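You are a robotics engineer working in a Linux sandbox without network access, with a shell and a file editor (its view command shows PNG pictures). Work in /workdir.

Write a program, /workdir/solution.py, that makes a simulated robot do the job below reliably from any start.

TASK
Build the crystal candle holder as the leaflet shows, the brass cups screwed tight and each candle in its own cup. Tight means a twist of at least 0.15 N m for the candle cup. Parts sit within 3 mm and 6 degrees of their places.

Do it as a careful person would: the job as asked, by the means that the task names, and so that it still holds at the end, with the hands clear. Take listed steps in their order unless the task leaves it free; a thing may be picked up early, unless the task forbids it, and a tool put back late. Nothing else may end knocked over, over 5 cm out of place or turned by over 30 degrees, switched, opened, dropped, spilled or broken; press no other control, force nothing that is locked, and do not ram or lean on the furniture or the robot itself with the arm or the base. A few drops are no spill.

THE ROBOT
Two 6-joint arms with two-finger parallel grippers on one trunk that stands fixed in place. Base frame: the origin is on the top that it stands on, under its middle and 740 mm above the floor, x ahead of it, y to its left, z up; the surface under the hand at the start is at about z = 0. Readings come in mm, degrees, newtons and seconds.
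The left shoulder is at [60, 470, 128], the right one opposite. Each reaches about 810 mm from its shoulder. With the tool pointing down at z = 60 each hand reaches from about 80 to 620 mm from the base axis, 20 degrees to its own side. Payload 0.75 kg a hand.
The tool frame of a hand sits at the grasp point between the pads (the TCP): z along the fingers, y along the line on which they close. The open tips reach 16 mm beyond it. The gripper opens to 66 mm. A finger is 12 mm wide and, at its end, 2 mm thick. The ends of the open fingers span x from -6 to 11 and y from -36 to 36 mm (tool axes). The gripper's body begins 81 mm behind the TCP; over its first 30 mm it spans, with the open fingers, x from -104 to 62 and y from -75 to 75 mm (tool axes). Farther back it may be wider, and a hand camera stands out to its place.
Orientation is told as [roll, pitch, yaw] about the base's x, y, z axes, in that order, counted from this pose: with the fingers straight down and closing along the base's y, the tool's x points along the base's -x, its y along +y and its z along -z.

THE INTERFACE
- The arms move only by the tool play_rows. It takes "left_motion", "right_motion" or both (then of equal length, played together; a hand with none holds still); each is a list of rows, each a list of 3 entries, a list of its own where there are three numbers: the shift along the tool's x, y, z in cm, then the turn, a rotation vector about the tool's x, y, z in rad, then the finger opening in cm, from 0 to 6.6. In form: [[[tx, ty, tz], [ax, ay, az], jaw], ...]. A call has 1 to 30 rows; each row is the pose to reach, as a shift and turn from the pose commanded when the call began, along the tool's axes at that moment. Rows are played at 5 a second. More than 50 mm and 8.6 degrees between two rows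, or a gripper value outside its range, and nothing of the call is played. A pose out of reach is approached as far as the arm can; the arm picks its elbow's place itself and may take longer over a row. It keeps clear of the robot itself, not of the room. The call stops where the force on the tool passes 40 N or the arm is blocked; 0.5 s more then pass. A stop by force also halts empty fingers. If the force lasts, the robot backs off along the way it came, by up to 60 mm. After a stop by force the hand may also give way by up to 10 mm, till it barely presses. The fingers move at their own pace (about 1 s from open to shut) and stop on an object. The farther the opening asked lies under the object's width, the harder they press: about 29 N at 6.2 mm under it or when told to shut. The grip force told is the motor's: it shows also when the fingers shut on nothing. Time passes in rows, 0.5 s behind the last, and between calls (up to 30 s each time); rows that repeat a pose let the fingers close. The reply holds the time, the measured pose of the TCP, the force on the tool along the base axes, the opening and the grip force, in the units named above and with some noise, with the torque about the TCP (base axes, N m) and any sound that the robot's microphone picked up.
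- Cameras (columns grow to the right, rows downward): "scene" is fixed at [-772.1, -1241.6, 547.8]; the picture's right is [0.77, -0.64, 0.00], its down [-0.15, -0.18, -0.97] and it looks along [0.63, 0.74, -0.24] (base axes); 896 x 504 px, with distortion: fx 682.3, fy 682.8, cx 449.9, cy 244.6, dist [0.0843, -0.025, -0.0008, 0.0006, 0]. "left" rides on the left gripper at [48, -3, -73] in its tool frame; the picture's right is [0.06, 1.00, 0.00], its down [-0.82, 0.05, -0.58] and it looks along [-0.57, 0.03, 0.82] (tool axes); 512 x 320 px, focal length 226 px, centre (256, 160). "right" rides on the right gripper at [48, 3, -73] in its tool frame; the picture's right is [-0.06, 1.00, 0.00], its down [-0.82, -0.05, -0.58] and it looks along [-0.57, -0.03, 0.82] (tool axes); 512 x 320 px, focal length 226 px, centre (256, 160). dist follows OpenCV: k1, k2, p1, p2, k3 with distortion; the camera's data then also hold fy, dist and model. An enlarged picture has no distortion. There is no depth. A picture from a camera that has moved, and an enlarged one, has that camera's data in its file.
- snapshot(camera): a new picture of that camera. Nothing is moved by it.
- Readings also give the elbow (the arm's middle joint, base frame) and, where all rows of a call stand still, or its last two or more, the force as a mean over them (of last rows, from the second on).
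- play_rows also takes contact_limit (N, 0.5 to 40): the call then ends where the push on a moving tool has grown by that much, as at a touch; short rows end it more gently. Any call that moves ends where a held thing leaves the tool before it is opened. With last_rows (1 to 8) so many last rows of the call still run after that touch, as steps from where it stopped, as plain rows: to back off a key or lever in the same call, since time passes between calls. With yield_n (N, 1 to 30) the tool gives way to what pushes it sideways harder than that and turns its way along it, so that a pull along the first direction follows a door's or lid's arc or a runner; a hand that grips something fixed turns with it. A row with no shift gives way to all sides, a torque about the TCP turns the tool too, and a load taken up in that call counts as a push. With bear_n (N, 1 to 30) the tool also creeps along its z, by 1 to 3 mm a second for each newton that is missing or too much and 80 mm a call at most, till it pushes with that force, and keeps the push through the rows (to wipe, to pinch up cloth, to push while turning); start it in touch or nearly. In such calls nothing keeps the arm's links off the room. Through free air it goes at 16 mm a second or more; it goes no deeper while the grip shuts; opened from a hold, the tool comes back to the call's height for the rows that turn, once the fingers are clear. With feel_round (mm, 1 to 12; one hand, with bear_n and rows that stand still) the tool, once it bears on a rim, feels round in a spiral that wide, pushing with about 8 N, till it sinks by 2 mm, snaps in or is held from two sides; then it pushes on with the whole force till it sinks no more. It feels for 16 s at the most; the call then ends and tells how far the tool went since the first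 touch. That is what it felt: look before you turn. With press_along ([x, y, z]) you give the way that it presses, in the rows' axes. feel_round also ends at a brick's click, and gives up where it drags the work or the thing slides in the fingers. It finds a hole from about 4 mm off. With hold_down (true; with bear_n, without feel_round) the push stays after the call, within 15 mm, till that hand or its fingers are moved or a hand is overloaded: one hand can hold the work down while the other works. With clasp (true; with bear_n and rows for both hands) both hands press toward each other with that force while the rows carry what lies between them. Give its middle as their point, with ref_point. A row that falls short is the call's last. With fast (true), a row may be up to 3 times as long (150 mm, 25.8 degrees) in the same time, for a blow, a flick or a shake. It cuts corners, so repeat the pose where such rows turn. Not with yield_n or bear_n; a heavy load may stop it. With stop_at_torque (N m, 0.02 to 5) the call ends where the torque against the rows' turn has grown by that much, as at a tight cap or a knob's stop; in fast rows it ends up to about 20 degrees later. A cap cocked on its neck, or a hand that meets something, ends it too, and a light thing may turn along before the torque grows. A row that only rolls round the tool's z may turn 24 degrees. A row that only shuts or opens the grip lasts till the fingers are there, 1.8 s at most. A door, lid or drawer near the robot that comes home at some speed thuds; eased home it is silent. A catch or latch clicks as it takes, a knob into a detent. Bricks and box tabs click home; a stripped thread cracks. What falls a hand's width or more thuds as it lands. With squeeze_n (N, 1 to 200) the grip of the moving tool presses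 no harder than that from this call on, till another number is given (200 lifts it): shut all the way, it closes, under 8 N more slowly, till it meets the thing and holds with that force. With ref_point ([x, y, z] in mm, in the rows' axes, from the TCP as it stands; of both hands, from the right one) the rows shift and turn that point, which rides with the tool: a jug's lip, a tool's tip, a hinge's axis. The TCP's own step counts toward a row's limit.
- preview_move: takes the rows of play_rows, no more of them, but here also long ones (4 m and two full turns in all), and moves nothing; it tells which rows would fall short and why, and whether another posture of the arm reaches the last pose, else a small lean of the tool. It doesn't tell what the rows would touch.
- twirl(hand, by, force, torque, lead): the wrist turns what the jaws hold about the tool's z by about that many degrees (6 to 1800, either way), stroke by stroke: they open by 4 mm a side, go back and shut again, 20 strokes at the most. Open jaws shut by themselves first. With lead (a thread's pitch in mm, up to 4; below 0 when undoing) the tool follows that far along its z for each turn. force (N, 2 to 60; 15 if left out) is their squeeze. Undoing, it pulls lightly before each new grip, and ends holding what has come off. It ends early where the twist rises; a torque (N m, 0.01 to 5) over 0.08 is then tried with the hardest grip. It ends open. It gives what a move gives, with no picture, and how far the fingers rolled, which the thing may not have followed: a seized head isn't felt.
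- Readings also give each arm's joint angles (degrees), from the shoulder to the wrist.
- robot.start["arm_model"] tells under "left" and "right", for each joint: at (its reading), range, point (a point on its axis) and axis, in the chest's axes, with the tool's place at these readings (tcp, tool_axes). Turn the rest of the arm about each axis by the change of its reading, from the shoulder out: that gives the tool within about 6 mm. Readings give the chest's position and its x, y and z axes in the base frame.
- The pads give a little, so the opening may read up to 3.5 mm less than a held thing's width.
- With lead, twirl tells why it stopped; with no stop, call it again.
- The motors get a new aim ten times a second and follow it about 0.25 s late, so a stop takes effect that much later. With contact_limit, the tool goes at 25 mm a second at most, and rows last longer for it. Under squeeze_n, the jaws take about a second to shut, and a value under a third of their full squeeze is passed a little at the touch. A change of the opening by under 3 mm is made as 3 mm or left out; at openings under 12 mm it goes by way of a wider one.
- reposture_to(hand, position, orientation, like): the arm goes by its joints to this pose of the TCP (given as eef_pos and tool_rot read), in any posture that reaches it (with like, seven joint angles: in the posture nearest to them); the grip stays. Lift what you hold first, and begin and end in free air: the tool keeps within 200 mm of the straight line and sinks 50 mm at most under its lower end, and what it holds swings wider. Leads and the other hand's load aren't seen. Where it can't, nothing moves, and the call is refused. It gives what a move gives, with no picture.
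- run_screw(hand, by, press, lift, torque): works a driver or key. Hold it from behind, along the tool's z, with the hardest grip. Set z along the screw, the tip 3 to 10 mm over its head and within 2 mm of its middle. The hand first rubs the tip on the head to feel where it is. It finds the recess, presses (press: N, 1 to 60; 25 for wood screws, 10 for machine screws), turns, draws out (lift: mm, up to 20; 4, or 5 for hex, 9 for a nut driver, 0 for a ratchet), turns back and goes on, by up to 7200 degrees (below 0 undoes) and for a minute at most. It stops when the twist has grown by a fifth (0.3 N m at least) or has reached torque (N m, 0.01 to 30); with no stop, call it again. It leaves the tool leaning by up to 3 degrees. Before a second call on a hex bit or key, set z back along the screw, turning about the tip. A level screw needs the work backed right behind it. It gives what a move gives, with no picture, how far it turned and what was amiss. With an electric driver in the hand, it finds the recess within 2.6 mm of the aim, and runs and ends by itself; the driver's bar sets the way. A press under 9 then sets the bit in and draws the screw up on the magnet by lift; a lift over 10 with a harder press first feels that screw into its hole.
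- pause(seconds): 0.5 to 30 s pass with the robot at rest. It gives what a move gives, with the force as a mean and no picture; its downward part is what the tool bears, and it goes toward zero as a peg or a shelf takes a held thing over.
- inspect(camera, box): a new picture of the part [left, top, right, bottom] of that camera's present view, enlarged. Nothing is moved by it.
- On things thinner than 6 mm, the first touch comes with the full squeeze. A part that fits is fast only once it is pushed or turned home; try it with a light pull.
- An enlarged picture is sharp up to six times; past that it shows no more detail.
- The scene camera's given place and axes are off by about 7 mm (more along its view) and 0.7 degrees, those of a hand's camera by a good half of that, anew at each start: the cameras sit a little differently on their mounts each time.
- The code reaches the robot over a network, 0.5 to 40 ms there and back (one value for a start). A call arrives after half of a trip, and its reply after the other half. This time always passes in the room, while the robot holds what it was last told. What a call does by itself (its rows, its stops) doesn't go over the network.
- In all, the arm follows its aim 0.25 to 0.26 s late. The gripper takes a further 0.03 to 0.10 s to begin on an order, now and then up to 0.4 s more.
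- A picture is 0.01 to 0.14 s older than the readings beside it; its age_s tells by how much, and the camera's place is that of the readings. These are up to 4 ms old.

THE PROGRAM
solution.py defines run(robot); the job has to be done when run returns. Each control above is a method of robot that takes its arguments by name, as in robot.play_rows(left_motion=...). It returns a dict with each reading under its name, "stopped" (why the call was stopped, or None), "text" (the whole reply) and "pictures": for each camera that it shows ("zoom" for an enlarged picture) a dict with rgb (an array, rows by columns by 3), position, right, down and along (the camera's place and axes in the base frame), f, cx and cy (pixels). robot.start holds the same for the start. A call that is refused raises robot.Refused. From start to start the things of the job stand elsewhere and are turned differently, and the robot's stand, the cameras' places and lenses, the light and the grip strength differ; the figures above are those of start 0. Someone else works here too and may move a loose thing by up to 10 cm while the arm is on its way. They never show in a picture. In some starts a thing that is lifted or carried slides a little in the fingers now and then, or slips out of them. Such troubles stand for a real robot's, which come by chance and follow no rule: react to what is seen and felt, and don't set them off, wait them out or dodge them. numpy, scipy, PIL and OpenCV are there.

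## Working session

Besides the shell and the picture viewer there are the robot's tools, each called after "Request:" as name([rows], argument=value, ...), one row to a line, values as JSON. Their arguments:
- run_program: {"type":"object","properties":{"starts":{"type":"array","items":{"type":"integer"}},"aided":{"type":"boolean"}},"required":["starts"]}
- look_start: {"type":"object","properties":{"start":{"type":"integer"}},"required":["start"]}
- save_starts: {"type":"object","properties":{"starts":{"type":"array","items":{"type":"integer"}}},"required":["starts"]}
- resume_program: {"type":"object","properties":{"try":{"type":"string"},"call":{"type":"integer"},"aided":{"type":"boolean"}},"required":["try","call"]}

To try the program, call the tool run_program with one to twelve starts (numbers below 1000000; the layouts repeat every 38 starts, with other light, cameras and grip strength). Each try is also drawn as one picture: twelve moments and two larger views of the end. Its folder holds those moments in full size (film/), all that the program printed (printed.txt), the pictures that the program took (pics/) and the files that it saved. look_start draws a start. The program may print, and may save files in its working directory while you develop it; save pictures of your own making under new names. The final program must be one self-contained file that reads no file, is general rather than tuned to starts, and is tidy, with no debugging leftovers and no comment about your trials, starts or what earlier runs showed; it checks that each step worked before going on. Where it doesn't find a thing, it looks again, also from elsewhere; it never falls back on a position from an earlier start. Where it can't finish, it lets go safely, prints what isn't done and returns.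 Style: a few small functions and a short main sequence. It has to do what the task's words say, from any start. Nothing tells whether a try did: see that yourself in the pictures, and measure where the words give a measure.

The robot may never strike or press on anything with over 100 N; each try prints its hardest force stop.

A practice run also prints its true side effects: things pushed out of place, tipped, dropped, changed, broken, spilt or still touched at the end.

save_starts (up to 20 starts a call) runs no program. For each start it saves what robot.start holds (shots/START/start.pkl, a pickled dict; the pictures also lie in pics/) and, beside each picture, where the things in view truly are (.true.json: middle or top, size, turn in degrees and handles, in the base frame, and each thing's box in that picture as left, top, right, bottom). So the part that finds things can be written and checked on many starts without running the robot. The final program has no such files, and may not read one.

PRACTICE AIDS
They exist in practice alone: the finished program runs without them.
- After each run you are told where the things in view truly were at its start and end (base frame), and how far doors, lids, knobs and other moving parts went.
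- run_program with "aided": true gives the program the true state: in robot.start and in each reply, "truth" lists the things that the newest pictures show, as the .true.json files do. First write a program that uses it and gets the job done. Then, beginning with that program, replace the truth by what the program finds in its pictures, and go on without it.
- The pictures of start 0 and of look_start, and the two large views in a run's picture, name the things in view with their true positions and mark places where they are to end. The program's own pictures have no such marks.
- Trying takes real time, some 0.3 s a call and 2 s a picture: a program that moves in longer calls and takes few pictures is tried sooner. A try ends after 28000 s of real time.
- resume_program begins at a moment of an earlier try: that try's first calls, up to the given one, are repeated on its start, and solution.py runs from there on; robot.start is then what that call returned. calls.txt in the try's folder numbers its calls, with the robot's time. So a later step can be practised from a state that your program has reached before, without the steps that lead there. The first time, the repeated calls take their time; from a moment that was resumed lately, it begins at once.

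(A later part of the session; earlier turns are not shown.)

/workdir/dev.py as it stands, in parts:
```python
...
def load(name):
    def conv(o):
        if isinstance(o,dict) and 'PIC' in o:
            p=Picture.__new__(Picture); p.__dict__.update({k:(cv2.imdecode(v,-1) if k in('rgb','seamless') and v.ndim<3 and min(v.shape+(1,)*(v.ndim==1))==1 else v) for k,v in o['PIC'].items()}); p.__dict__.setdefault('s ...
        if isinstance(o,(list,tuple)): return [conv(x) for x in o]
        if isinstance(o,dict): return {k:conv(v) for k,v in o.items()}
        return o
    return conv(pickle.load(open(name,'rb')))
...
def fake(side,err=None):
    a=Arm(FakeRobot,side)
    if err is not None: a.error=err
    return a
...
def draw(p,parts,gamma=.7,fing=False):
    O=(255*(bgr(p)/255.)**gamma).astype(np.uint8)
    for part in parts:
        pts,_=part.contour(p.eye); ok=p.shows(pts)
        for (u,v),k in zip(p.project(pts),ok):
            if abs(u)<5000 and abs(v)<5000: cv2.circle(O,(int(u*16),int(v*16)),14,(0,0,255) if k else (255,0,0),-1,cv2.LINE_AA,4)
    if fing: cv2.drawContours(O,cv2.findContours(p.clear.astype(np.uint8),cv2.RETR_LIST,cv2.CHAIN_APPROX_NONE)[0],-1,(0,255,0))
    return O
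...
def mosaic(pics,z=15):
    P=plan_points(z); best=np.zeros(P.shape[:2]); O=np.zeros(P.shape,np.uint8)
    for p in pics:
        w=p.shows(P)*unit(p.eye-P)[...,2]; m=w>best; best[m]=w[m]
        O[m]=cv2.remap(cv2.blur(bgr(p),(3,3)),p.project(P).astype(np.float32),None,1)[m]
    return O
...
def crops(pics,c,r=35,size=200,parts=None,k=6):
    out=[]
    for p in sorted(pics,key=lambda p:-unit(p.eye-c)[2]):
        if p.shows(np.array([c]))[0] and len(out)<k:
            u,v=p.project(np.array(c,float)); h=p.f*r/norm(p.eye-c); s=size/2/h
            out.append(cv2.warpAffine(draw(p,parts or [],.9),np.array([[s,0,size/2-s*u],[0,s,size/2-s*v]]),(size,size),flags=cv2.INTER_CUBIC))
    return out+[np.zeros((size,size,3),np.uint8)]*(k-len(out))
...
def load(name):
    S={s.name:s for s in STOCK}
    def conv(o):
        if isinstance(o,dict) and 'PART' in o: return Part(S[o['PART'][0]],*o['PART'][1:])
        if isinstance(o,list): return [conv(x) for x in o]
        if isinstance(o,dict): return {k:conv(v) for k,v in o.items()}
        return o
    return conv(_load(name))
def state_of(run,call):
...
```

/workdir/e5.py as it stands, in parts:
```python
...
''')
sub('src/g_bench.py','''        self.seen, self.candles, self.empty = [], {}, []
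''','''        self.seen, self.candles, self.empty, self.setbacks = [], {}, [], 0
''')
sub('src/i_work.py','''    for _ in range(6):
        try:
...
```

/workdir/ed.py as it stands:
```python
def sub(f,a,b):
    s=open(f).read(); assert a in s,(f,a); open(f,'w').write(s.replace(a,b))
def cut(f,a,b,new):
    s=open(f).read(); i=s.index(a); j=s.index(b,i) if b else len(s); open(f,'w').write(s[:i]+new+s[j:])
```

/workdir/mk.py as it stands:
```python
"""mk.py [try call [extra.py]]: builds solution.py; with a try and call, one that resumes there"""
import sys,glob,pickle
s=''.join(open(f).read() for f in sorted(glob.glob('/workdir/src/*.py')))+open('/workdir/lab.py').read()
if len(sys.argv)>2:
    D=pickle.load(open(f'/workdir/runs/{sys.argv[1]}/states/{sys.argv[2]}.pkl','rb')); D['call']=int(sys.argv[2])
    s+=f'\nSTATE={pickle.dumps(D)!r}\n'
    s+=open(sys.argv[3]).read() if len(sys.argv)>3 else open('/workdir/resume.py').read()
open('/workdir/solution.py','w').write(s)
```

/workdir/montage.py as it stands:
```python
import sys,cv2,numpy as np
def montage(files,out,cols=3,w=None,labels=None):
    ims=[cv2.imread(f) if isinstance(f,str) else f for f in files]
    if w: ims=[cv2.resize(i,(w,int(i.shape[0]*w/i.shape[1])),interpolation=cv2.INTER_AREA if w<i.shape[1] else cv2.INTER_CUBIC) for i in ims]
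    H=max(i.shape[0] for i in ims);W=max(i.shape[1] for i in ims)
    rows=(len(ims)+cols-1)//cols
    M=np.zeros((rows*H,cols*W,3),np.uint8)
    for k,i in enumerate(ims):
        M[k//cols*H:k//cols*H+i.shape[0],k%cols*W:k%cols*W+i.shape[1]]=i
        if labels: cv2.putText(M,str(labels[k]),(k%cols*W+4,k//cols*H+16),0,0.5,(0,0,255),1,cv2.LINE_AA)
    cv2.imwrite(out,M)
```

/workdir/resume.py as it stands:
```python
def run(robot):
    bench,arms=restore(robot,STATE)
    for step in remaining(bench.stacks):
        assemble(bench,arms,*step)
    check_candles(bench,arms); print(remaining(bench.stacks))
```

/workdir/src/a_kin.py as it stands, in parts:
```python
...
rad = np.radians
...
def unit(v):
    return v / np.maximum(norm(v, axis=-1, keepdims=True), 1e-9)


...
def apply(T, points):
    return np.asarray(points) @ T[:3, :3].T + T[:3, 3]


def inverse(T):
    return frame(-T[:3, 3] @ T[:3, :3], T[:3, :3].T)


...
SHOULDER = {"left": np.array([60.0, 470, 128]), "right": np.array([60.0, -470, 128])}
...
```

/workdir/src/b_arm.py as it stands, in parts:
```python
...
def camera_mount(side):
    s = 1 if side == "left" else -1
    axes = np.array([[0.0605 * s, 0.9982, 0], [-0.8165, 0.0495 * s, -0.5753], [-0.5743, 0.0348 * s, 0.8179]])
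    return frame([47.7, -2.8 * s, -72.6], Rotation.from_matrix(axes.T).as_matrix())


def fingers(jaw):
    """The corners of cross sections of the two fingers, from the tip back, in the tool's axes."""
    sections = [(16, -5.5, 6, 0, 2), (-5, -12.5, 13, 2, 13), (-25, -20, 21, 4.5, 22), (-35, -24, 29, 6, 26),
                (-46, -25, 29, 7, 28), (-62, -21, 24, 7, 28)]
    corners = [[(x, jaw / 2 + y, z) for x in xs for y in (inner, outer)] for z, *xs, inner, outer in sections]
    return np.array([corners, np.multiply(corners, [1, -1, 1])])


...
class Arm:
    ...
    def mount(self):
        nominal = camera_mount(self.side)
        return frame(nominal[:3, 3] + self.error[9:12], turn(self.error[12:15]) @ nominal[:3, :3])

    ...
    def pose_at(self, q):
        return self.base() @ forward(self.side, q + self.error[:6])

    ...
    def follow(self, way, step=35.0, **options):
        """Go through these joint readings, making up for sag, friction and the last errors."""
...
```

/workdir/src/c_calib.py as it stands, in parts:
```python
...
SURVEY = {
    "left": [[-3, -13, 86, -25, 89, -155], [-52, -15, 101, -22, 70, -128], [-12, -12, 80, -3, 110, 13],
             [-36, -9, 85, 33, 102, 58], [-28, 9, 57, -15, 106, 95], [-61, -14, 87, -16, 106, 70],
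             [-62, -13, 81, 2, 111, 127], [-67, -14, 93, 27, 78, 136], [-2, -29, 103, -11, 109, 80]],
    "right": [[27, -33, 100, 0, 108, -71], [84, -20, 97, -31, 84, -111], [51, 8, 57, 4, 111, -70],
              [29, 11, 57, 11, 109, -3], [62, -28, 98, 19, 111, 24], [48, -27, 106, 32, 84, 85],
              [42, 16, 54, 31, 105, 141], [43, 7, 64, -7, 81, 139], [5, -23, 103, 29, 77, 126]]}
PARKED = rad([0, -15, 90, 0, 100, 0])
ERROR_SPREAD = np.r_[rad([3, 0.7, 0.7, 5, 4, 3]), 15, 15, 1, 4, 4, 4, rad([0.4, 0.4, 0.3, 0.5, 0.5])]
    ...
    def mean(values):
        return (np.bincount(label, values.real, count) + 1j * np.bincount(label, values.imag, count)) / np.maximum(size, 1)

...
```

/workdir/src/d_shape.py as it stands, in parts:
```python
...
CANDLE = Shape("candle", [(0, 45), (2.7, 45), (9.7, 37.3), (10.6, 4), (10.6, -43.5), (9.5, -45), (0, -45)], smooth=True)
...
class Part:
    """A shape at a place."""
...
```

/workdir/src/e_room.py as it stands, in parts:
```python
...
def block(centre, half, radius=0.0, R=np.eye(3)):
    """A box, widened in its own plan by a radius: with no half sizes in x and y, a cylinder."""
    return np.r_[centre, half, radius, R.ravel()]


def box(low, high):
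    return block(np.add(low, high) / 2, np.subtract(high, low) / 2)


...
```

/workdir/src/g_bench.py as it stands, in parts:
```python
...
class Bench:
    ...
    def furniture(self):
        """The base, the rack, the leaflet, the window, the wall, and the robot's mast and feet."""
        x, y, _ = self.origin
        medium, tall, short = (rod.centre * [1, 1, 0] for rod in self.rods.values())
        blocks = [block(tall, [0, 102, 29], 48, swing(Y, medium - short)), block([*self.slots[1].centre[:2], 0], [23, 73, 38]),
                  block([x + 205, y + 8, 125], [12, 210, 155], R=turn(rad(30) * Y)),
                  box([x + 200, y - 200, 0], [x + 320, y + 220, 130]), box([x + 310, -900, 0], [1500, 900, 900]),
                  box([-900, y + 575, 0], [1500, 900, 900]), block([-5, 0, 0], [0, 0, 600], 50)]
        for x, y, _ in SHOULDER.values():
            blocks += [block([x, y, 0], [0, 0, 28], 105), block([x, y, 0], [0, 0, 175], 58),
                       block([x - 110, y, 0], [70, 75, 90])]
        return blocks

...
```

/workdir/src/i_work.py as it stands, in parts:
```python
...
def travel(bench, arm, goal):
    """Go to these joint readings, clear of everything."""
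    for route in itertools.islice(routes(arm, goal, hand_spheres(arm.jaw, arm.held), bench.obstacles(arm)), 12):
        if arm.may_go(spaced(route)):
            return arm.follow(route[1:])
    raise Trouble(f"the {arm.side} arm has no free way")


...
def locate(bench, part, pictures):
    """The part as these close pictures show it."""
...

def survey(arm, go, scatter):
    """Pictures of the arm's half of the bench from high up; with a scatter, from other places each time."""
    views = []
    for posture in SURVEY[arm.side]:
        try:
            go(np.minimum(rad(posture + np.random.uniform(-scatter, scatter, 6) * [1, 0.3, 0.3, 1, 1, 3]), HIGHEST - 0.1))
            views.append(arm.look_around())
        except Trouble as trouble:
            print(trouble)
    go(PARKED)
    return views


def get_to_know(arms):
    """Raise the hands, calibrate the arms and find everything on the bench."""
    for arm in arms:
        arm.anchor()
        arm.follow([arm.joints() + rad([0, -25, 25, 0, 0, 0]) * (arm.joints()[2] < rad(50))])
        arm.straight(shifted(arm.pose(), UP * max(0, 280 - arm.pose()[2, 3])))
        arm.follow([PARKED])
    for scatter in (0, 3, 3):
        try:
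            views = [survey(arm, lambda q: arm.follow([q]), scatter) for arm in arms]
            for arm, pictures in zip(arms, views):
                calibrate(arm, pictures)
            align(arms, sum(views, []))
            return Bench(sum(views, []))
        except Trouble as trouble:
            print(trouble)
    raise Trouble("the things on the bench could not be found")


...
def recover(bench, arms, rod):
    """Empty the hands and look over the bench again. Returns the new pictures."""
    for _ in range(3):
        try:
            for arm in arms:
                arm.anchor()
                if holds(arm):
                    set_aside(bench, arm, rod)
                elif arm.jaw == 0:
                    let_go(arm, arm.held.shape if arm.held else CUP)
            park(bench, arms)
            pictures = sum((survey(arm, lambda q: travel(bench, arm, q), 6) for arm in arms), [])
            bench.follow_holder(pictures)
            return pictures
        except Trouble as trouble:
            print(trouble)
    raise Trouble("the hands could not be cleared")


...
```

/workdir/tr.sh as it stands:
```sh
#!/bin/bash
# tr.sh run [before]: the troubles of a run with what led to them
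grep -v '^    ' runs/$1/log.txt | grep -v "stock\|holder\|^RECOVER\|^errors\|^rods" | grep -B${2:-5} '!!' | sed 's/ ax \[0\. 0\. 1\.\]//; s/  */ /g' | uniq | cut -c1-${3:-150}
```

```bash
cd /workdir && ls runs | tail -3 && grep -v '^    ' runs/030_start79/log.txt | sed 's/ ax \[0\. 0\. 1\.\]//; s/  */ /g' | cut -c1-190; cat runs/030_start79/printed.txt
```

```text
028_start79
029_start38
030_start79
STEP cup tall call 825 real 1147
 plan 0.55 right cup [ 144.7 -315.4 14.9] ax [-0.07 -1. 0. ] s 0.32 slant 105 -> [120. 100. 23.9]
 locate cup [ 144.9 -315.7 14.9] ax [-0.07 -1. 0. ] s 0.53 moved [ 0.18 -0.34 -0.03]
 locate cup [ 145. -315.7 14.8] ax [-0.07 -1. 0. ] s 0.55 moved [ 0.05 0.02 -0.08]
 in hand cup [-4.5 0. 7.2] ax [ 0.97 -0.01 0.25] s 0.48 moved [-0.22 0.02 -0.15] [ 0.09 0.07 -0.35] world cup [120.7 100.1 44.9] ax [-0.5 0.86 0.01] s 0.48
 seat cup [120.3 100.8 25.3] ax [-0.5 0.87 0.02] s 0.57 off [0.25 0.78 1.37]
 plan 0.67 left cup [120.3 100.8 25.3] ax [-0.5 0.87 0.02] s 0.57 slant 45 -> [251.9 27. 213. ]
 locate cup [119.9 101.1 23.4] ax [-0.5 0.87 0. ] s 0.54 moved [-0.31 0.32 -1.84]
 locate cup [120. 101.1 23.5] ax [-0.5 0.87 0. ] s 0.51 moved [ 0.07 -0.05 0.05]
 in hand cup [-1.4 0.4 16.8] ax [ 0.71 -0.01 -0.71] s 0.48 moved [-1.11 0.36 0.88] [-0.76 0.17 -0.76] world cup [252.1 25.1 232.2] ax [0. 0.02 1. ] s 0.48
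 seat cup [251.2 27.2 213. ] ax [ 0.01 -0. 1. ] s 0.51 off [-0.62 0.26 -0.02]
 screw [('left', np.float64(1.94), np.float64(230.0), array([ -66., 26., 52., -2., 101., -115.])), ('right', np.float64(0.26), np.float64(230.0), array([ 70., 42., 27., -4., 110., -115.]))]
 seat cup [252.2 27. 211.5] ax [0.01 0. 1. ] s 0.48 off [0.34 0.01 2.05]
 tighten True
 seat cup [251.9 26.7 209.8] ax [0.01 0.01 1. ] s 0.49 off [-0. -0.23 0.35]
```

```bash
cd /workdir && python mk.py && python -c "import ast;ast.parse(open('solution.py').read())"
```

```text
(no output)
```

Request:
run_program(starts=[69,80,117,8,14,24])

```text
start 69: the program ran to its end; ended at 1431 s after 1249 calls; force stops 0; side effects: none; picture: runs/031_start69/film.png
truly, at the start (base frame, mm): crystal ball middle [207.0, 320.0, 28.0], turned -59.0 degrees; spool spacer middle [224.0, 123.0, 16.0], turned -166.0 degrees; crystal ball middle [234.0, 456.0, 19.0], turned -143.0 degrees; drip dish middle [186.0, -122.0, 16.0], turned -4.0 degrees; green candle middle [170.0, -7.0, 59.0], turned -90.0 degrees; crystal ball middle [72.0, 213.0, 19.0], turned -22.0 degrees; spool spacer middle [117.0, 311.0, 12.0], turned 130.0 degrees; crystal ball middle [502.0, 409.0, 19.0], turned -73.0 degrees; spool spacer middle [210.0, 187.0, 16.0], turned 36.0 degrees; crystal ball middle [-24.0, 323.0, 19.0], turned 40.0 degrees; drip dish middle [467.0, -241.0, 7.0], turned 117.0 degrees; cream candle middle [170.0, -52.0, 59.0], turned -90.0 degrees; crystal ball middle [456.0, 330.0, 19.0], turned -119.0 degrees; drip dish middle [345.0, -113.0, 16.0], turned -2.0 degrees; pink candle middle [170.0, 38.0, 59.0], turned -90.0 degrees; candle cup middle [147.0, -209.0, 26.0], turned 52.0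 degrees
truly, at the end (base frame, mm): crystal ball middle [300.0, -25.0, 62.0], turned -73.0 degrees; crystal ball middle [301.0, 75.0, 166.0], turned -157.0 degrees; drip dish middle [300.0, -26.0, 88.0], turned 11.0 degrees; green candle middle [301.0, 175.0, 201.0], turned 16.0 degrees; crystal ball middle [301.0, 75.0, 114.0], turned 157.0 degrees; crystal ball middle [301.0, 74.0, 62.0], turned -72.0 degrees; crystal ball middle [301.0, 175.0, 114.0], turned -82.0 degrees; drip dish middle [300.0, 75.0, 192.0], turned 118.0 degrees; cream candle middle [300.0, 75.0, 253.0], turned -105.0 degrees; crystal ball middle [301.0, 175.0, 62.0], turned -44.0 degrees; drip dish middle [301.0, 175.0, 140.0], turned 28.0 degrees; pink candle middle [300.0, -25.0, 149.0], turned 15.0 degrees; candle cup middle [300.0, -25.0, 106.0], turned -175.0 degrees; candle cup middle [301.0, 175.0, 158.0], turned -169.0 degrees; candle cup middle [300.0, 75.0, 210.0], turned -68.0 degrees
a ball is not where it was seen

start 80: the program ran to its end; ended at 1787 s after 1878 calls; force stops 0; side effects: none; picture: runs/031_start80/film.png
truly, at the start (base frame, mm): crystal ball middle [361.0, 472.0, 19.0], turned -149.0 degrees; spool spacer middle [291.0, 161.0, 16.0], turned -164.0 degrees; crystal ball middle [183.0, 177.0, 19.0], turned -48.0 degrees; drip dish middle [159.0, -124.0, 7.0], turned 92.0 degrees; green candle middle [270.0, -7.0, 59.0], turned -90.0 degrees; crystal ball middle [360.0, 355.0, 28.0], turned -90.0 degrees; spool spacer middle [176.0, 426.0, 7.0], turned -178.0 degrees; crystal ball middle [339.0, 297.0, 28.0], turned 2.0 degrees; spool spacer middle [534.0, 426.0, 7.0], turned 89.0 degrees; crystal ball middle [440.0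, 297.0, 28.0], turned -99.0 degrees; drip dish middle [365.0, -130.0, 16.0], turned -90.0 degrees; cream candle middle [270.0, -52.0, 59.0], turned -90.0 degrees; crystal ball middle [86.0, 206.0, 19.0], turned 53.0 degrees; drip dish middle [450.0, -130.0, 16.0], turned -90.0 degrees; pink candle middle [270.0, 38.0, 59.0], turned -90.0 degrees; candle cup middle [301.0, -208.0, 26.0], turned -90.0 degrees
truly, at the end (base frame, mm): crystal ball middle [399.0, 175.0, 114.0], turned -163.0 degrees; spool spacer middle [398.0, 75.0, 88.0], turned -60.0 degrees; crystal ball middle [399.0, -25.0, 62.0], turned -49.0 degrees; drip dish middle [399.0, 75.0, 192.0], turned -158.0 degrees; green candle middle [398.0, 175.0, 201.0], turned 15.0 degrees; crystal ball middle [399.0, 175.0, 62.0], turned -120.0 degrees; spool spacer middle [398.0, 76.0, 140.0], turned 104.0 degrees; crystal ball middle [399.0, 75.0, 62.0], turned -57.0 degrees; spool spacer middle [398.0, 175.0, 88.0], turned -41.0 degrees; crystal ball middle [399.0, 75.0, 114.0], turned -26.0 degrees; drip dish middle [398.0, 175.0, 140.0], turned 123.0 degrees; cream candle middle [398.0, 75.0, 253.0], turned -105.0 degrees; crystal ball middle [399.0, 75.0, 166.0], turned 37.0 degrees; drip dish middle [400.0, -25.0, 88.0], turned 30.0 degrees; pink candle middle [399.0, -25.0, 149.0], turned -90.0 degrees; candle cup middle [399.0, -25.0, 106.0], turned -40.0 degrees
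the left arm was stopped: out of reach
the left arm was stopped: stopped in row 10 (left hand): the held thing left the tool; the commanded pose is now the measured one
the right arm was stopped: stopped in row 4 (right hand): the held thing left the tool; the commanded pose is now the measured one
the right hand has missed the candle

start 117: the program ran to its end; ended at 1377 s after 1083 calls; force stops 0; side effects: none; picture: runs/031_start117/film.png
truly, at the start (base frame, mm): crystal ball middle [121.0, 138.0, 28.0], turned 132.0 degrees; crystal ball middle [290.0, 280.0, 28.0], turned 91.0 degrees; drip dish middle [182.0, -206.0, 16.0], turned 130.0 degrees; green candle middle [120.0, -57.0, 59.0], turned -90.0 degrees; crystal ball middle [125.0, 332.0, 28.0], turned -23.0 degrees; spool spacer middle [129.0, 52.0, 16.0], turned 171.0 degrees; crystal ball middle [-65.0, 207.0, 19.0], turned -147.0 degrees; spool spacer middle [359.0, 267.0, 12.0], turned -86.0 degrees; crystal ball middle [197.0, 392.0, 19.0], turned 106.0 degrees; drip dish middle [67.0, -275.0, 12.0], turned -80.0 degrees; cream candle middle [120.0, -102.0, 59.0], turned -90.0 degrees; crystal ball middle [377.0, 401.0, 19.0], turned -30.0 degrees; drip dish middle [377.0, -264.0, 7.0], turned 159.0 degrees; pink candle middle [120.0, -12.0, 59.0], turned -90.0 degrees; candle cup middle [5.0, -123.0, 17.0], turned 169.0 degrees; candle cup middle [143.0, -317.0, 15.0], turned -4.0 degrees
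truly, at the end (base frame, mm): crystal ball middle [249.0, 27.0, 62.0], turned -3.0 degrees; spool spacer middle [249.0, 27.0, 88.0], turned -36.0 degrees; crystal ball middle [250.0, -73.0, 62.0], turned 77.0 degrees; drip dish middle [249.0, 127.0, 140.0], turned 39.0 degrees; green candle middle [249.0, 126.0, 201.0], turned 14.0 degrees; crystal ball middle [249.0, 127.0, 114.0], turned 52.0 degrees; spool spacer middle [249.0, 126.0, 88.0], turned 97.0 degrees; crystal ball middle [249.0, 27.0, 114.0], turned -102.0 degrees; spool spacer middle [249.0, 27.0, 140.0], turned 179.0 degrees; crystal ball middle [249.0, 27.0, 166.0], turned -60.0 degrees; drip dish middle [250.0, 26.0, 192.0], turned 43.0 degrees; cream candle middle [250.0, 26.0, 253.0], turned 30.0 degrees; crystal ball middle [250.0, 127.0, 62.0], turned 15.0 degrees; drip dish middle [250.0, -73.0, 88.0], turned 126.0 degrees; pink candle middle [250.0, -73.0, 149.0], turned -30.0 degrees; candle cup middle [249.0, 127.0, 158.0], turned 163.0 degrees

start 8: the program ran to its end; ended at 1360 s after 1254 calls; force stops 0; side effects: none; picture: runs/031_start8/film.png
truly, at the start (base frame, mm): crystal ball middle [336.0, 418.0, 19.0], turned -141.0 degrees; spool spacer middle [113.0, 345.0, 7.0], turned -120.0 degrees; crystal ball middle [176.0, 216.0, 28.0], turned -94.0 degrees; drip dish middle [230.0, -180.0, 16.0], turned -90.0 degrees; green candle middle [220.0, -57.0, 59.0], turned -90.0 degrees; crystal ball middle [503.0, 303.0, 19.0], turned 80.0 degrees; spool spacer middle [168.0, 144.0, 13.0], turned -76.0 degrees; crystal ball middle [395.0, 235.0, 28.0], turned 119.0 degrees; spool spacer middle [234.0, 82.0, 16.0], turned -85.0 degrees; crystal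 ball middle [328.0, 313.0, 28.0], turned -102.0 degrees; drip dish middle [368.0, -178.0, 16.0], turned 162.0 degrees; cream candle middle [220.0, -102.0, 59.0], turned -90.0 degrees; crystal ball middle [38.0, 226.0, 19.0], turned 21.0 degrees; drip dish middle [494.0, -288.0, 7.0], turned -125.0 degrees; pink candle middle [220.0, -12.0, 59.0], turned -90.0 degrees; candle cup middle [127.0, -81.0, 17.0], turned -155.0 degrees
truly, at the end (base frame, mm): crystal ball middle [349.0, 125.0, 114.0], turned -155.0 degrees; crystal ball middle [350.0, 126.0, 62.0], turned -109.0 degrees; drip dish middle [349.0, 25.0, 192.0], turned -105.0 degrees; green candle middle [349.0, 125.0, 201.0], turned 15.0 degrees; crystal ball middle [349.0, 25.0, 166.0], turned 139.0 degrees; crystal ball middle [349.0, -75.0, 62.0], turned -121.0 degrees; spool spacer middle [349.0, 125.0, 88.0], turned 109.0 degrees; crystal ball middle [349.0, 25.0, 62.0], turned 168.0 degrees; drip dish middle [349.0, -74.0, 88.0], turned 40.0 degrees; cream candle middle [349.0, 25.0, 253.0], turned 15.0 degrees; crystal ball middle [349.0, 25.0, 114.0], turned -174.0 degrees; drip dish middle [349.0, 125.0, 140.0], turned 145.0 degrees; pink candle middle [349.0, -74.0, 149.0], turned 165.0 degrees; candle cup middle [349.0, -75.0, 106.0], turned -69.0 degrees; candle cup middle [349.0, 25.0, 210.0], turned 153.0 degrees; candle cup middle [349.0, 125.0, 158.0], turned 143.0 degrees
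a ball is not where it was seen

start 14: the program ran to its end; ended at 1393 s after 1256 calls; force stops 0; side effects: none; picture: runs/031_start14/film.png
truly, at the start (base frame, mm): crystal ball middle [244.0, 452.0, 19.0], turned -58.0 degrees; crystal ball middle [585.0, 320.0, 19.0], turned 123.0 degrees; drip dish middle [238.0, -177.0, 16.0], turned 166.0 degrees; green candle middle [270.0, -7.0, 59.0], turned -90.0 degrees; crystal ball middle [411.0, 496.0, 19.0], turned -97.0 degrees; spool spacer middle [240.0, 199.0, 16.0], turned -6.0 degrees; crystal ball middle [381.0, 310.0, 28.0], turned -17.0 degrees; spool spacer middle [551.0, 426.0, 7.0], turned 70.0 degrees; crystal ball middle [250.0, 141.0, 28.0], turned 153.0 degrees; drip dish middle [373.0, -171.0, 16.0], turned -78.0 degrees; cream candle middle [270.0, -52.0, 59.0], turned -90.0 degrees; crystal ball middle [446.0, 289.0, 28.0], turned 92.0 degrees; drip dish middle [450.0, -130.0, 16.0], turned -90.0 degrees; pink candle middle [270.0, 38.0, 59.0], turned -90.0 degrees; candle cup middle [402.0, -269.0, 15.0], turned -178.0 degrees; candle cup middle [112.0, -2.0, 17.0], turned 119.0 degrees
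truly, at the end (base frame, mm): crystal ball middle [400.0, 175.0, 62.0], turned 138.0 degrees; crystal ball middle [399.0, 75.0, 166.0], turned -161.0 degrees; drip dish middle [400.0, 174.0, 140.0], turned -164.0 degrees; crystal ball middle [400.0, 175.0, 114.0], turned -112.0 degrees; spool spacer middle [399.0, 174.0, 88.0], turned -52.0 degrees; crystal ball middle [400.0, 74.0, 62.0], turned -47.0 degrees; spool spacer middle [399.0, 75.0, 88.0], turned 56.0 degrees; crystal ball middle [399.0, 75.0, 114.0], turned -101.0 degrees; drip dish middle [400.0, -24.0, 88.0], turned -153.0 degrees; cream candle middle [399.0, 75.0, 253.0], turned -105.0 degrees; crystal ball middle [400.0, -26.0, 62.0], turned 151.0 degrees; drip dish middle [399.0, 75.0, 192.0], turned -165.0 degrees; pink candle middle [400.0, -25.0, 149.0], turned -89.0 degrees; candle cup middle [400.0, 75.0, 210.0], turned -94.0 degrees; candle cup middle [400.0, -25.0, 106.0], turned 36.0 degrees
a cup is not where it was seen

start 24: the program ran to its end; ended at 1446 s after 1274 calls; force stops 0; side effects: none; picture: runs/031_start24/film.png
truly, at the start (base frame, mm): crystal ball middle [107.0, 135.0, 19.0], turned -51.0 degrees; spool spacer middle [279.0, 265.0, 16.0], turned -106.0 degrees; crystal ball middle [261.0, 442.0, 19.0], turned -32.0 degrees; drip dish middle [406.0, -133.0, 16.0], turned 53.0 degrees; green candle middle [220.0, -7.0, 59.0], turned -90.0 degrees; crystal ball middle [204.0, 101.0, 28.0], turned -83.0 degrees; crystal ball middle [244.0, 173.0, 28.0], turned 126.0 degrees; spool spacer middle [489.0, 407.0, 7.0], turned 15.0 degrees; crystal ball middle [421.0, 347.0, 28.0], turned -91.0 degrees; drip dish middle [555.0, -241.0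, 7.0], turned -129.0 degrees; cream candle middle [220.0, -52.0, 59.0], turned -90.0 degrees; crystal ball middle [237.0, 332.0, 28.0], turned 51.0 degrees; drip dish middle [174.0, -239.0, 14.0], turned 133.0 degrees; pink candle middle [220.0, 38.0, 59.0], turned -90.0 degrees; candle cup middle [74.0, -84.0, 17.0], turned 53.0 degrees; candle cup middle [389.0, -231.0, 26.0], turned -171.0 degrees
truly, at the end (base frame, mm): crystal ball middle [352.0, 76.0, 62.0], turned -36.0 degrees; spool spacer middle [352.0, 176.0, 88.0], turned -76.0 degrees; crystal ball middle [351.0, 76.0, 166.0], turned 57.0 degrees; drip dish middle [350.0, 76.0, 192.0], turned 39.0 degrees; green candle middle [351.0, 175.0, 201.0], turned 15.0 degrees; crystal ball middle [351.0, 76.0, 114.0], turned 6.0 degrees; spool spacer middle [352.0, 76.0, 88.0], turned -165.0 degrees; crystal ball middle [352.0, -25.0, 62.0], turned 82.0 degrees; spool spacer middle [351.0, 76.0, 140.0], turned -30.0 degrees; crystal ball middle [352.0, 176.0, 62.0], turned 164.0 degrees; drip dish middle [351.0, 177.0, 140.0], turned -170.0 degrees; cream candle middle [351.0, 76.0, 253.0], turned -119.0 degrees; crystal ball middle [351.0, 176.0, 114.0], turned 35.0 degrees; drip dish middle [351.0, -24.0, 88.0], turned 71.0 degrees; pink candle middle [351.0, -24.0, 149.0], turned -60.0 degrees; candle cup middle [351.0, 176.0, 158.0], turned -175.0 degrees
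the left arm was stopped: stopped in row 4 (left hand): the held thing left the tool; the commanded pose is now the measured one
```

```bash
cd /workdir && for r in 031_start80 031_start14 031_start69 031_start8; do echo "== $r"; ./tr.sh $r 3 | head -24; done; grep "out of reach" runs/031_start80/log.txt | grep -v preview | cut -c1-400; tail -3 runs/031_start14/log.txt | cut -c1-200
```

```text
== 031_start80
 plan 0.63 left spool [175. 424.3 7.2] s 0.38 slant 30 -> [399. 73.4 139.5]
 locate spool [174.7 424.2 7. ] s 0.55 moved [-0.34 -0.16 -0.21]
 locate spool [174.6 424.2 7. ] s 0.53 moved [-0.05 0. 0.01]
 !! take: the left arm was stopped: out of reach
 in hand spool [-3.9 0.2 13.4] ax [ 0.61 -0. -0.79] s 0.56 moved [-1.12 0.15 0.3 ] [-0.21 -7.11 -0.14] world spool [175.6 423.3 43.1] ax [-0.14 0.03 0
 !! put: the left arm was stopped: stopped in row 10 (left hand): the held thing left the tool; the commanded pose is now the measured one
--
 plan 0.93 right cup [ 477.7 -206.5 25.9] s 0.48 slant 45 -> [398.7 73.2 213. ]
 locate cup [ 477.1 -206.4 26.1] s 0.58 moved [-0.65 0.1 0.16]
 locate cup [ 477.4 -206.3 25.8] s 0.53 moved [ 0.38 0.11 -0.26]
 !! take: the right arm was stopped: stopped in row 4 (right hand): the held thing left the tool; the commanded pose is now the measured one
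--
 seat candle [398.3 -26.6 149.2] ax [-0.01 -0.01 1. ] s 0.58 off [ 0.04 -0.09 0.73]
STEP candle tall call 1516 real 1917
 plan 0.64 right candle [ -66.1 -371. 10.6] ax [-0.02 1. 0. ] s 0.50 slant 55 -> [397.7 73.5 252.5]
 !! locate: 
 !! take: 
 plan 0.65 right candle [ -65. -359.6 10.8] ax [0.01 1. 0. ] s 0.38 slant 55 -> [397.7 73.5 252.5]
 locate candle [ -62.7 -358.6 10.6] ax [0.01 1. 0. ] s 0.35 moved [ 2.27 1.04 -0.2 ]
 locate candle [ -62.9 -358.4 11.1] ax [0.01 1. 0. ] s 0.40 moved [-0.2 0.12 0.5 ]
 !! take: the right hand has missed the candle
== 031_start14
 seat cup [392.1 172.9 158.1] ax [0.01 0. 1. ] s 0.48 off [-0.65 -0.16 0.58]
STEP cup tall call 711 real 1241
 plan 0.93 right cup [ 560.5 -262.5 17. ] s 0.48 slant 45 -> [392.7 73.1 213. ]
 !! locate: a cup is not where it was seen
 !! take: a cup is not where it was seen
== 031_start69
 seat ball [298.8 73.7 61.4] ax [-0.01 0.01 1. ] s 0.37 off [ 0.28 -0.15 -0.14]
STEP ball medium call 185 real 222
 plan 0.87 left ball [ 70.1 211.4 19. ] s 0.16 slant 35 -> [298.5 173.9 61.5]
 !! locate: a ball is not where it was seen
 !! take: a ball is not where it was seen
== 031_start8
STEP ball tall call 323 real 386
 plan 0.87 left ball [497.5 301.8 19.1] s 0.35 slant 35 -> [343.7 23.8 113.5]
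 locate ball [496.9 300.9 18.1] s 0.41 moved [-0.56 -0.85 -0.97]
 !! locate: a ball is not where it was seen
 !! take: a ball is not where it was seen
    #443 t420 l play_rows  r4 p[177.1 423.1  40.3] q[-20.  -7. 144.  -0.  72.  -4.] F[ 1.  -1.1 -2.8] M[-0.07 -0.05  0.01] w24.0 ["left hand out of reach, approached as far as the arm can: row 3 (row 3: the arm would meet the robot's body; short by 6.0 mm and 0.0 degrees)"]
  !! take: the left arm was stopped: out of reach
  seat candle [391.9 172.4 200.7] ax [-0.01  0.    1.  ] s 0.47 off [-0.12 -0.51  0.18]
  seat candle [392.   73.1 253.8] ax [0.   0.01 1.  ] s 0.65 off [-0.04  0.21  1.28]
  seat candle [391.9 -27.3 149.4] ax [-0.    0.01  1.  ] s 0.45 off [-0.16 -0.22  0.87]
```

View /workdir/runs/031_start14/film.png

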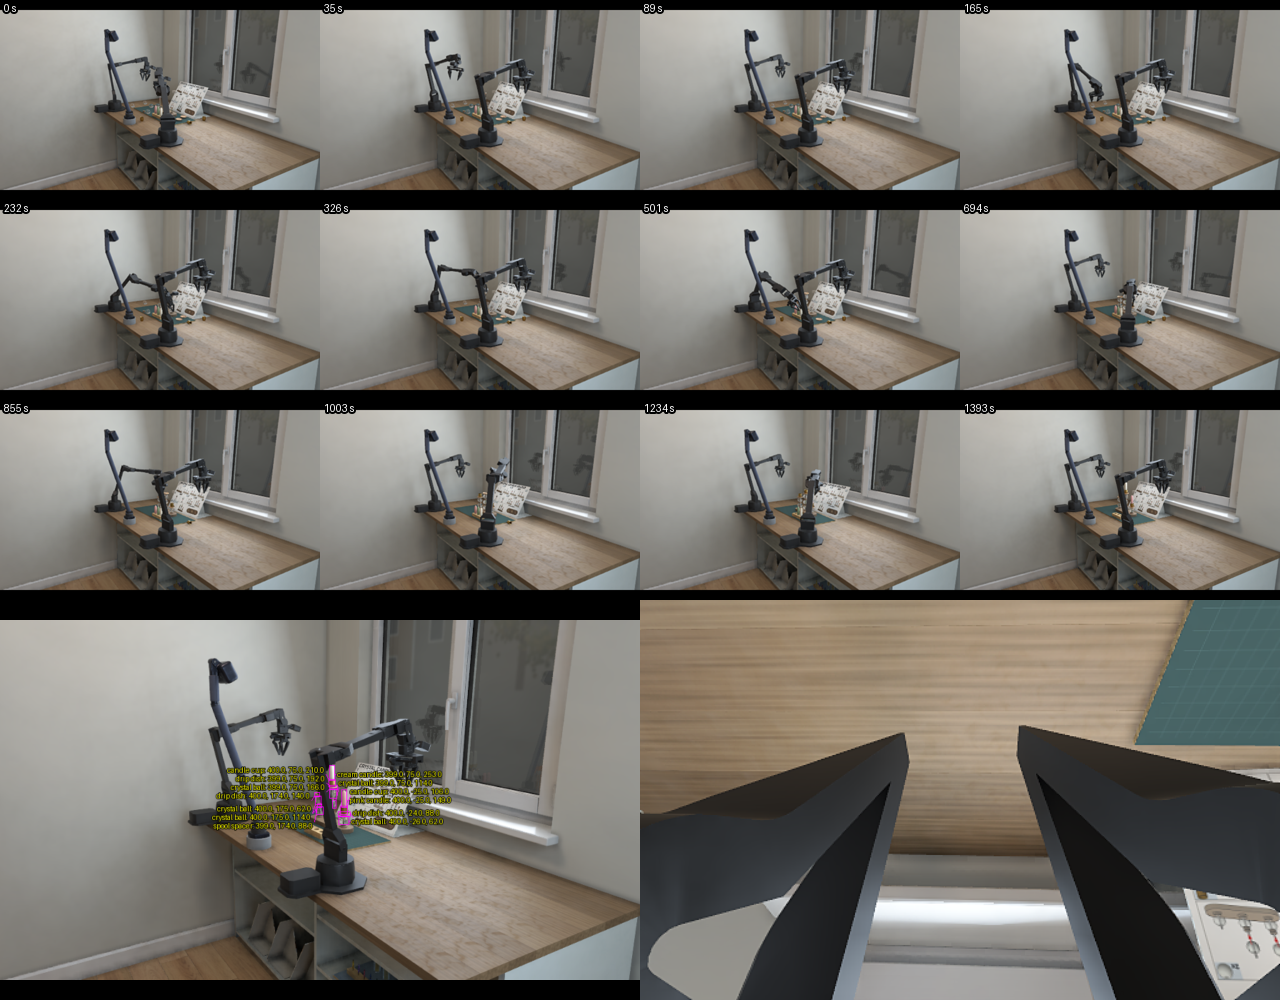

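```bash
cd /workdir && grep -v '^    ' runs/031_start80/log.txt | grep "STEP\|plan\|!!\|RECOVER\|stock \(cream\|[0-9]\)\|holder" | sed 's/ ax \[0\. 0\. 1\.\]//; s/  */ /g' | cut -c1-130 | sed -n '10,90p'; grep "^rods" runs/031_start80/log.txt
```

```text
STEP spool medium call 291 real 321
 plan 0.68 left spool [532.8 424.6 7. ] s 0.40 slant 15 -> [399. 173.4 87.5]
STEP ball tall call 322 real 357
 plan 0.87 left ball [438.9 295.4 28.1] s 0.40 slant 35 -> [399. 73.4 113.5]
STEP ball medium call 347 real 399
 plan 0.99 left ball [359.8 470.2 18.5] s 0.24 slant 15 -> [399. 173.4 113.5]
STEP spool tall call 379 real 438
 plan 0.63 left spool [175. 424.3 7.2] s 0.38 slant 30 -> [399. 73.4 139.5]
 !! take: the left arm was stopped: out of reach
RECOVER
 !! put: the left arm was stopped: stopped in row 10 (left hand): the held thing left the tool; the commanded pose is now the meas
 holder [array([398.59, 173.21, 149.64]), array([398.7 , 73.21, 201.64]), array([398.81, -26.79, 97.64])]
 stock cream candle [268.9 -53.6 59.3] s 0.51
 plan 0.64 left spool [164.8 285.5 7. ] s 0.40 slant 15 -> [398.7 73.2 139.5]
STEP ball tall call 653 real 698
 plan 0.99 left ball [ 84.4 204.3 18.5] s 0.18 slant 15 -> [398.7 73.2 165.5]
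STEP dish tall call 679 real 736
 plan 0.80 left dish [ 157.9 -125.5 6.9] s 0.44 slant 25 -> [398.7 73.2 191.5]
STEP dish medium call 706 real 773
 plan 0.57 right dish [ 363.7 -131.5 16. ] s 0.45 slant 15 -> [130. 100. 7.]
 plan 0.84 left dish [129.6 99.5 7.4] ax [-0. 0. 1.] s 0.67 slant 0 -> [398.6 173.2 139.5]
STEP dish short call 757 real 889
 plan 0.82 right dish [ 448.8 -131.5 16. ] s 0.45 slant 15 -> [398.8 -26.8 87.5]
STEP cup short call 794 real 928
 plan 0.99 right cup [ 299.8 -209.5 25.9] s 0.48 slant 15 -> [398.8 -26.8 109. ]
STEP cup medium call 909 real 1240
 plan 0.99 left cup [297.9 111.6 25.9] s 0.47 slant 15 -> [398.6 173.2 161. ]
STEP cup tall call 979 real 1459
 plan 0.93 right cup [ 477.7 -206.5 25.9] s 0.48 slant 45 -> [398.7 73.2 213. ]
 !! take: the right arm was stopped: stopped in row 4 (right hand): the held thing left the tool; the commanded pose is now the me
RECOVER
 holder [array([397.66, 173.27, 149.64]), array([398.22, 73.28, 201.64]), array([398.78, -26.72, 97.64])]
 stock cream candle [268.8 -53.5 59.4] s 0.49
 plan 0.82 right cup [ 476.1 -207.5 26. ] s 0.46 slant 55 -> [398.2 73.3 213. ]
STEP candle short call 1250 real 1761
 plan 0.99 right candle [268.7 36.4 59.3] s 0.51 slant 15 -> [398.8 -26.7 148.5]
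STEP candle medium call 1284 real 1786
 plan 0.99 left candle [268.7 -8.6 59.2] s 0.49 slant 15 -> [397.7 173.3 200.5]
STEP candle tall call 1313 real 1809
 plan 0.97 left candle [268.8 -53.5 59.4] s 0.49 slant 25 -> [398.2 73.3 252.5]
RECOVER
 holder [array([397.07, 173.49, 149.64]), array([397.68, 73.5 , 201.64]), array([398.28, -26.5 , 97.64])]
 stock cream candle [ -66.1 -371. 10.6] ax [-0.02 1. 0. ] s 0.50
STEP candle tall call 1516 real 1917
 plan 0.64 right candle [ -66.1 -371. 10.6] ax [-0.02 1. 0. ] s 0.50 slant 55 -> [397.7 73.5 252.5]
 !! locate: 
 !! take: 
 plan 0.65 right candle [ -65. -359.6 10.8] ax [0.01 1. 0. ] s 0.38 slant 55 -> [397.7 73.5 252.5]
 !! take: the right hand has missed the candle
RECOVER
 holder [array([397. , 173.4 , 149.64]), array([397.68, 73.4 , 201.64]), array([398.37, -26.6 , 97.64])]
RECOVER
 holder [array([397.24, 173.43, 149.64]), array([397.72, 73.43, 201.64]), array([398.21, -26.56, 97.64])]
rods [array([398.97, 173.39, 149.64]), array([399.01,  73.39, 201.64]), array([399.05, -26.61,  97.64])] candles {'green': array([268.77,  -8.42,  59.13]), 'cream': array([268.92, -53.55,  59.31]), 'pink': array([268.82,  36.59,  59.3 ])}
```

```bash
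cd /workdir && grep -v '^    ' runs/031_start80/log.txt | sed -n '/STEP candle tall call 1313/,$p' | grep "seat\|RECOVER\|hand" | sed 's/  */ /g' | cut -c1-150; for r in runs/028_* runs/031_*; do echo $r $(tail -4 $r/log.txt | grep "seat candle" | sed 's/.* s \([0-9.]*\) off \(.*\)/\1 \2/' | tr -s ' ' | tr '\n' ' '); done; ls runs/031_start80/*.pkl
```

```text
 in hand candle [ 8. -0.1 26.3] ax [-0.41 0.02 -0.91] s 0.52 moved [-1.16 -0.09 3.39] [ 0.74 -0.48 -0.35] world candle [400. 72.7 290.5] ax [-0.01 0.0
 seat candle [398.6 73.4 252.3] ax [-0.02 0.01 1. ] s 0.45 off [ 0.36 0.16 -0.22]
RECOVER
 seat candle [397. 173.5 200.8] ax [-0. 0. 1.] s 0.46 off [-0.03 -0.03 0.28]
 seat candle [397.6 74.4 253.3] ax [-0. -0. 1.] s 0.00 off [-0.13 0.91 0.8 ]
 seat candle [398.3 -26.6 149.2] ax [-0.01 -0.01 1. ] s 0.58 off [ 0.04 -0.09 0.73]
 !! take: the right hand has missed the candle
RECOVER
 seat candle [397.2 73.7 250.6] ax [0.01 0. 1. ] s 0.42 off [-0.47 0.31 -1.87]
RECOVER
 seat candle [397.2 172.8 200.9] ax [-0. 0.01 1. ] s 0.49 off [-0.07 -0.61 0.44]
 seat candle [397.2 73. 253. ] ax [-0. 0. 1.] s 0.57 off [-0.48 -0.47 0.48]
 seat candle [398.1 -26.7 149.2] ax [0. 0. 1.] s 0.38 off [-0.1 -0.17 0.71]
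runs/028_start22 0.54 [-0.15 0.33 0.37] 0.54 [ 0.53 -1.11 -0.11] 0.31 [-0.45 -1.07 0.36]
runs/028_start31
runs/028_start40 0.55 [-0.08 -0.29 0.62] 0.59 [-0.36 0.56 -0.35] 0.43 [0.01 0.73 0.53]
runs/028_start42
runs/028_start51 0.50 [-0.13 -0.22 0.06] 0.46 [-0.1 -0.74 0.21] 0.43 [-0.06 -0.74 0.59]
runs/028_start79
runs/031_start117 0.56 [-0.1 -0.46 0.44] 0.60 [ 0.08 -1.22 0.63] 0.53 [ 0.14 -0.42 0.87]
runs/031_start14 0.47 [-0.12 -0.51 0.18] 0.65 [-0.04 0.21 1.28] 0.45 [-0.16 -0.22 0.87]
runs/031_start24 0.50 [-0.03 -0.61 0.11] 0.60 [ 0.38 -0.12 0.73] 0.47 [-0.18 0.26 0.33]
runs/031_start69 0.45 [0.67 0.77 1.31] 0.44 [-0.59 0.55 0.44] 0.44 [0.07 0.16 1.11]
runs/031_start8 0.49 [ 0.16 -0.33 0.51] 0.50 [-0.33 -0.98 0.37] 0.41 [0.07 0.34 0.46]
runs/031_start80 0.49 [-0.07 -0.61 0.44] 0.57 [-0.48 -0.47 0.48] 0.38 [-0.1 -0.17 0.71]
runs/031_start80/stock1172.pkl
runs/031_start80/stock1516.pkl
runs/031_start80/stock627.pkl
runs/031_start80/survey.pkl
```

```bash
cd /workdir && ls runs/031_start80/looks | tail -12 | tr '\n' ' '; python - <<'E'
from dev import *
B,pics=state_of('runs/031_start80/stock1516.pkl',0)
c=Part(CANDLE,[-66.1,-371,10.6],unit(np.array([-.02,1,0])))
row=crops(pics,c.centre,90,260,[c],k=2)
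f=sorted(glob.glob('runs/031_start80/looks/*locate.pkl'))[-1]; D=load(f); p=D['pics'][-1]
row.append(cv2.resize(draw(p,[D['part']]),(416,260)))
O=mosaic(pics,5)[:130,:130]; row.append(cv2.resize(O,(260,260)))
cv2.imwrite('v/m.png',np.hstack(row))
E
```

```text
1284_seat.pkl 1293_locate.pkl 1295_locate.pkl 1303_hand.pkl 1313_seat.pkl 1320_locate.pkl 1322_locate.pkl 1333_hand.pkl 1344_seat.pkl 1523_locate.pkl 1526_locate.pkl 1528_locate.pkl 
```

View /workdir/v/m.png

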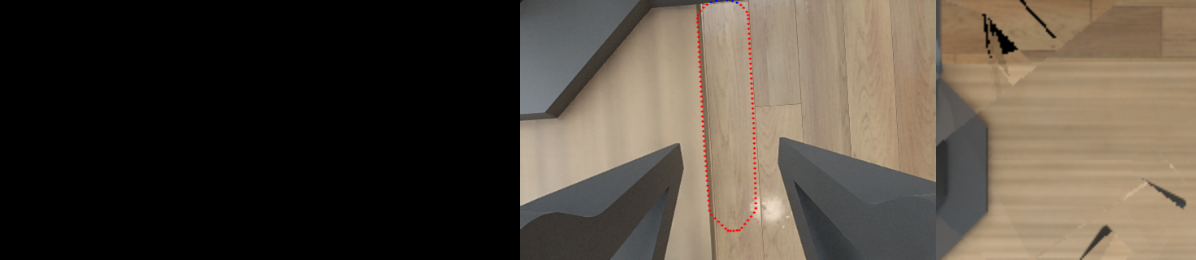

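```bash
cd /workdir && for r in 031_start69 031_start8; do grep -v '^    ' runs/$r/log.txt | grep -A22 "not where" | grep "stock ball" | cut -c1-70 | head -6; echo; done; grep -v '^    ' runs/031_start14/log.txt | grep -A12 "not where" | grep "stock cup"; python - <<'E'
from ed import *
sub('src/g_bench.py','''"""The base, the rack, the leaflet, the window, the wall, and the robot's mast and feet."""''','''"""The base, the rack, the leaflet, the window, the wall, the bench's edge, and the robot's mast and feet."""''')
sub('src/g_bench.py','''box([-900, y + 575, 0], [1500, 900, 900]), block([-5, 0, 0], [0, 0, 600], 50)]''','''box([-900, y + 575, 0], [1500, 900, 900]), box([-900, -900, 0], [x - 440, 900, 22]),
                  block([-5, 0, 0], [0, 0, 600], 50)]''')
sub('src/c_calib.py','PARKED = ','HOLDER_VIEW = {"left": [-58, -35, 105, 0, 68, 0], "right": [63, -35, 105, 0, 68, 0]}\nPARKED = ')
sub('src/i_work.py','''def survey(arm, go, scatter):
    """Pictures of the arm's half of the bench from high up; with a scatter, from other places each time."""
    views = []
    for posture in SURVEY[arm.side]:''','''def survey(arm, postures, go, scatter):
    """Pictures from these postures high over the bench; with a scatter, from other places each time."""
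    views = []
    for posture in postures:''')
sub('src/i_work.py','survey(arm, lambda q: arm.follow([q]), scatter)','survey(arm, SURVEY[arm.side], lambda q: arm.follow([q]), scatter)')
sub('src/i_work.py','''            pictures = sum((survey(arm, lambda q: travel(bench, arm, q), 6) for arm in arms), [])
''','''            pictures = sum((survey(arm, SURVEY[arm.side] + [HOLDER_VIEW[arm.side]], functools.partial(travel, bench, arm), 6)
                            for arm in arms), [])
''')
E
python - <<'E'
from dev import *
for side in SHOULDER:
    a=fake(side); q=rad(HOLDER_VIEW[side]); T=a.pose_at(q); C=T@a.mount(); print(side,T[:3,3])
    for o in [(250,25),(300,25),(300,75),(350,25),(350,75),(400,75)]:
        P=np.array([[*o,298],[*o,210],[o[0],o[1]+100,246],[o[0],o[1]-100,194],[o[0],o[1]-100,62],[o[0],o[1]+100,62]])
        c=apply(inverse(C),P); print(o,(226*c[:,:2]/c[:,2:]+[256,160]).round().astype(int).tolist())
    c=apply(inverse(camera_mount(side)),fingers(66)[:,0].mean(1)); print('tips',(226*c[:,:2]/c[:,2:]+[256,160]).round())
E
```

```text
  stock ball [454.9 328.6  19. ] ax [0. 0. 1.] s 0.33
  stock ball [205.  318.6  27.6] ax [0. 0. 1.] s 0.32
  stock ball [231.6 454.2  18.3] ax [0. 0. 1.] s 0.20
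  stock ball [ 26.2 272.   19.2] ax [0. 0. 1.] s 0.20
  stock ball [-26.6 321.7  18.7] ax [0. 0. 1.] s 0.18

  stock ball [569.5 265.   19.1] ax [0. 0. 1.] s 0.28
  stock ball [329.5 416.4  19.1] ax [0. 0. 1.] s 0.22
  stock ball [ 30.6 224.6  18.7] ax [0. 0. 1.] s 0.14

  stock cup [ 394.2 -270.8   14.6] ax [ 0.03 -1.    0.  ] s 0.36
left [214.92 222.08 361.99]
(250, 25) [[191, 138], [198, 74], [233, 59], [178, 94], [186, 28], [243, -86]]
(300, 25) [[227, 146], [231, 87], [275, 78], [206, 102], [212, 40], [278, -55]]
(300, 75) [[247, 137], [250, 70], [311, 52], [217, 91], [223, 24], [308, -99]]
(350, 25) [[257, 152], [259, 98], [308, 93], [230, 110], [234, 51], [306, -30]]
(350, 75) [[279, 145], [280, 84], [346, 73], [243, 100], [247, 37], [338, -66]]
(400, 75) [[306, 152], [306, 95], [373, 90], [266, 109], [268, 48], [362, -39]]
tips [[332. 137.]
 [178. 128.]]
right [ 192.72 -209.52  361.99]
(250, 25) [[300, 149], [295, 94], [315, 134], [264, 46], [259, -41], [306, 49]]
(300, 25) [[269, 155], [266, 103], [290, 139], [230, 61], [228, -21], [284, 58]]
(300, 75) [[282, 160], [278, 113], [298, 145], [250, 79], [247, 6], [292, 70]]
(350, 25) [[242, 159], [241, 110], [267, 144], [200, 74], [202, -4], [263, 66]]
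(350, 75) [[257, 164], [255, 120], [277, 149], [223, 89], [222, 19], [273, 77]]
(400, 75) [[234, 168], [234, 125], [258, 152], [199, 98], [200, 32], [255, 83]]
tips [[334. 128.]
 [180. 137.]]
```

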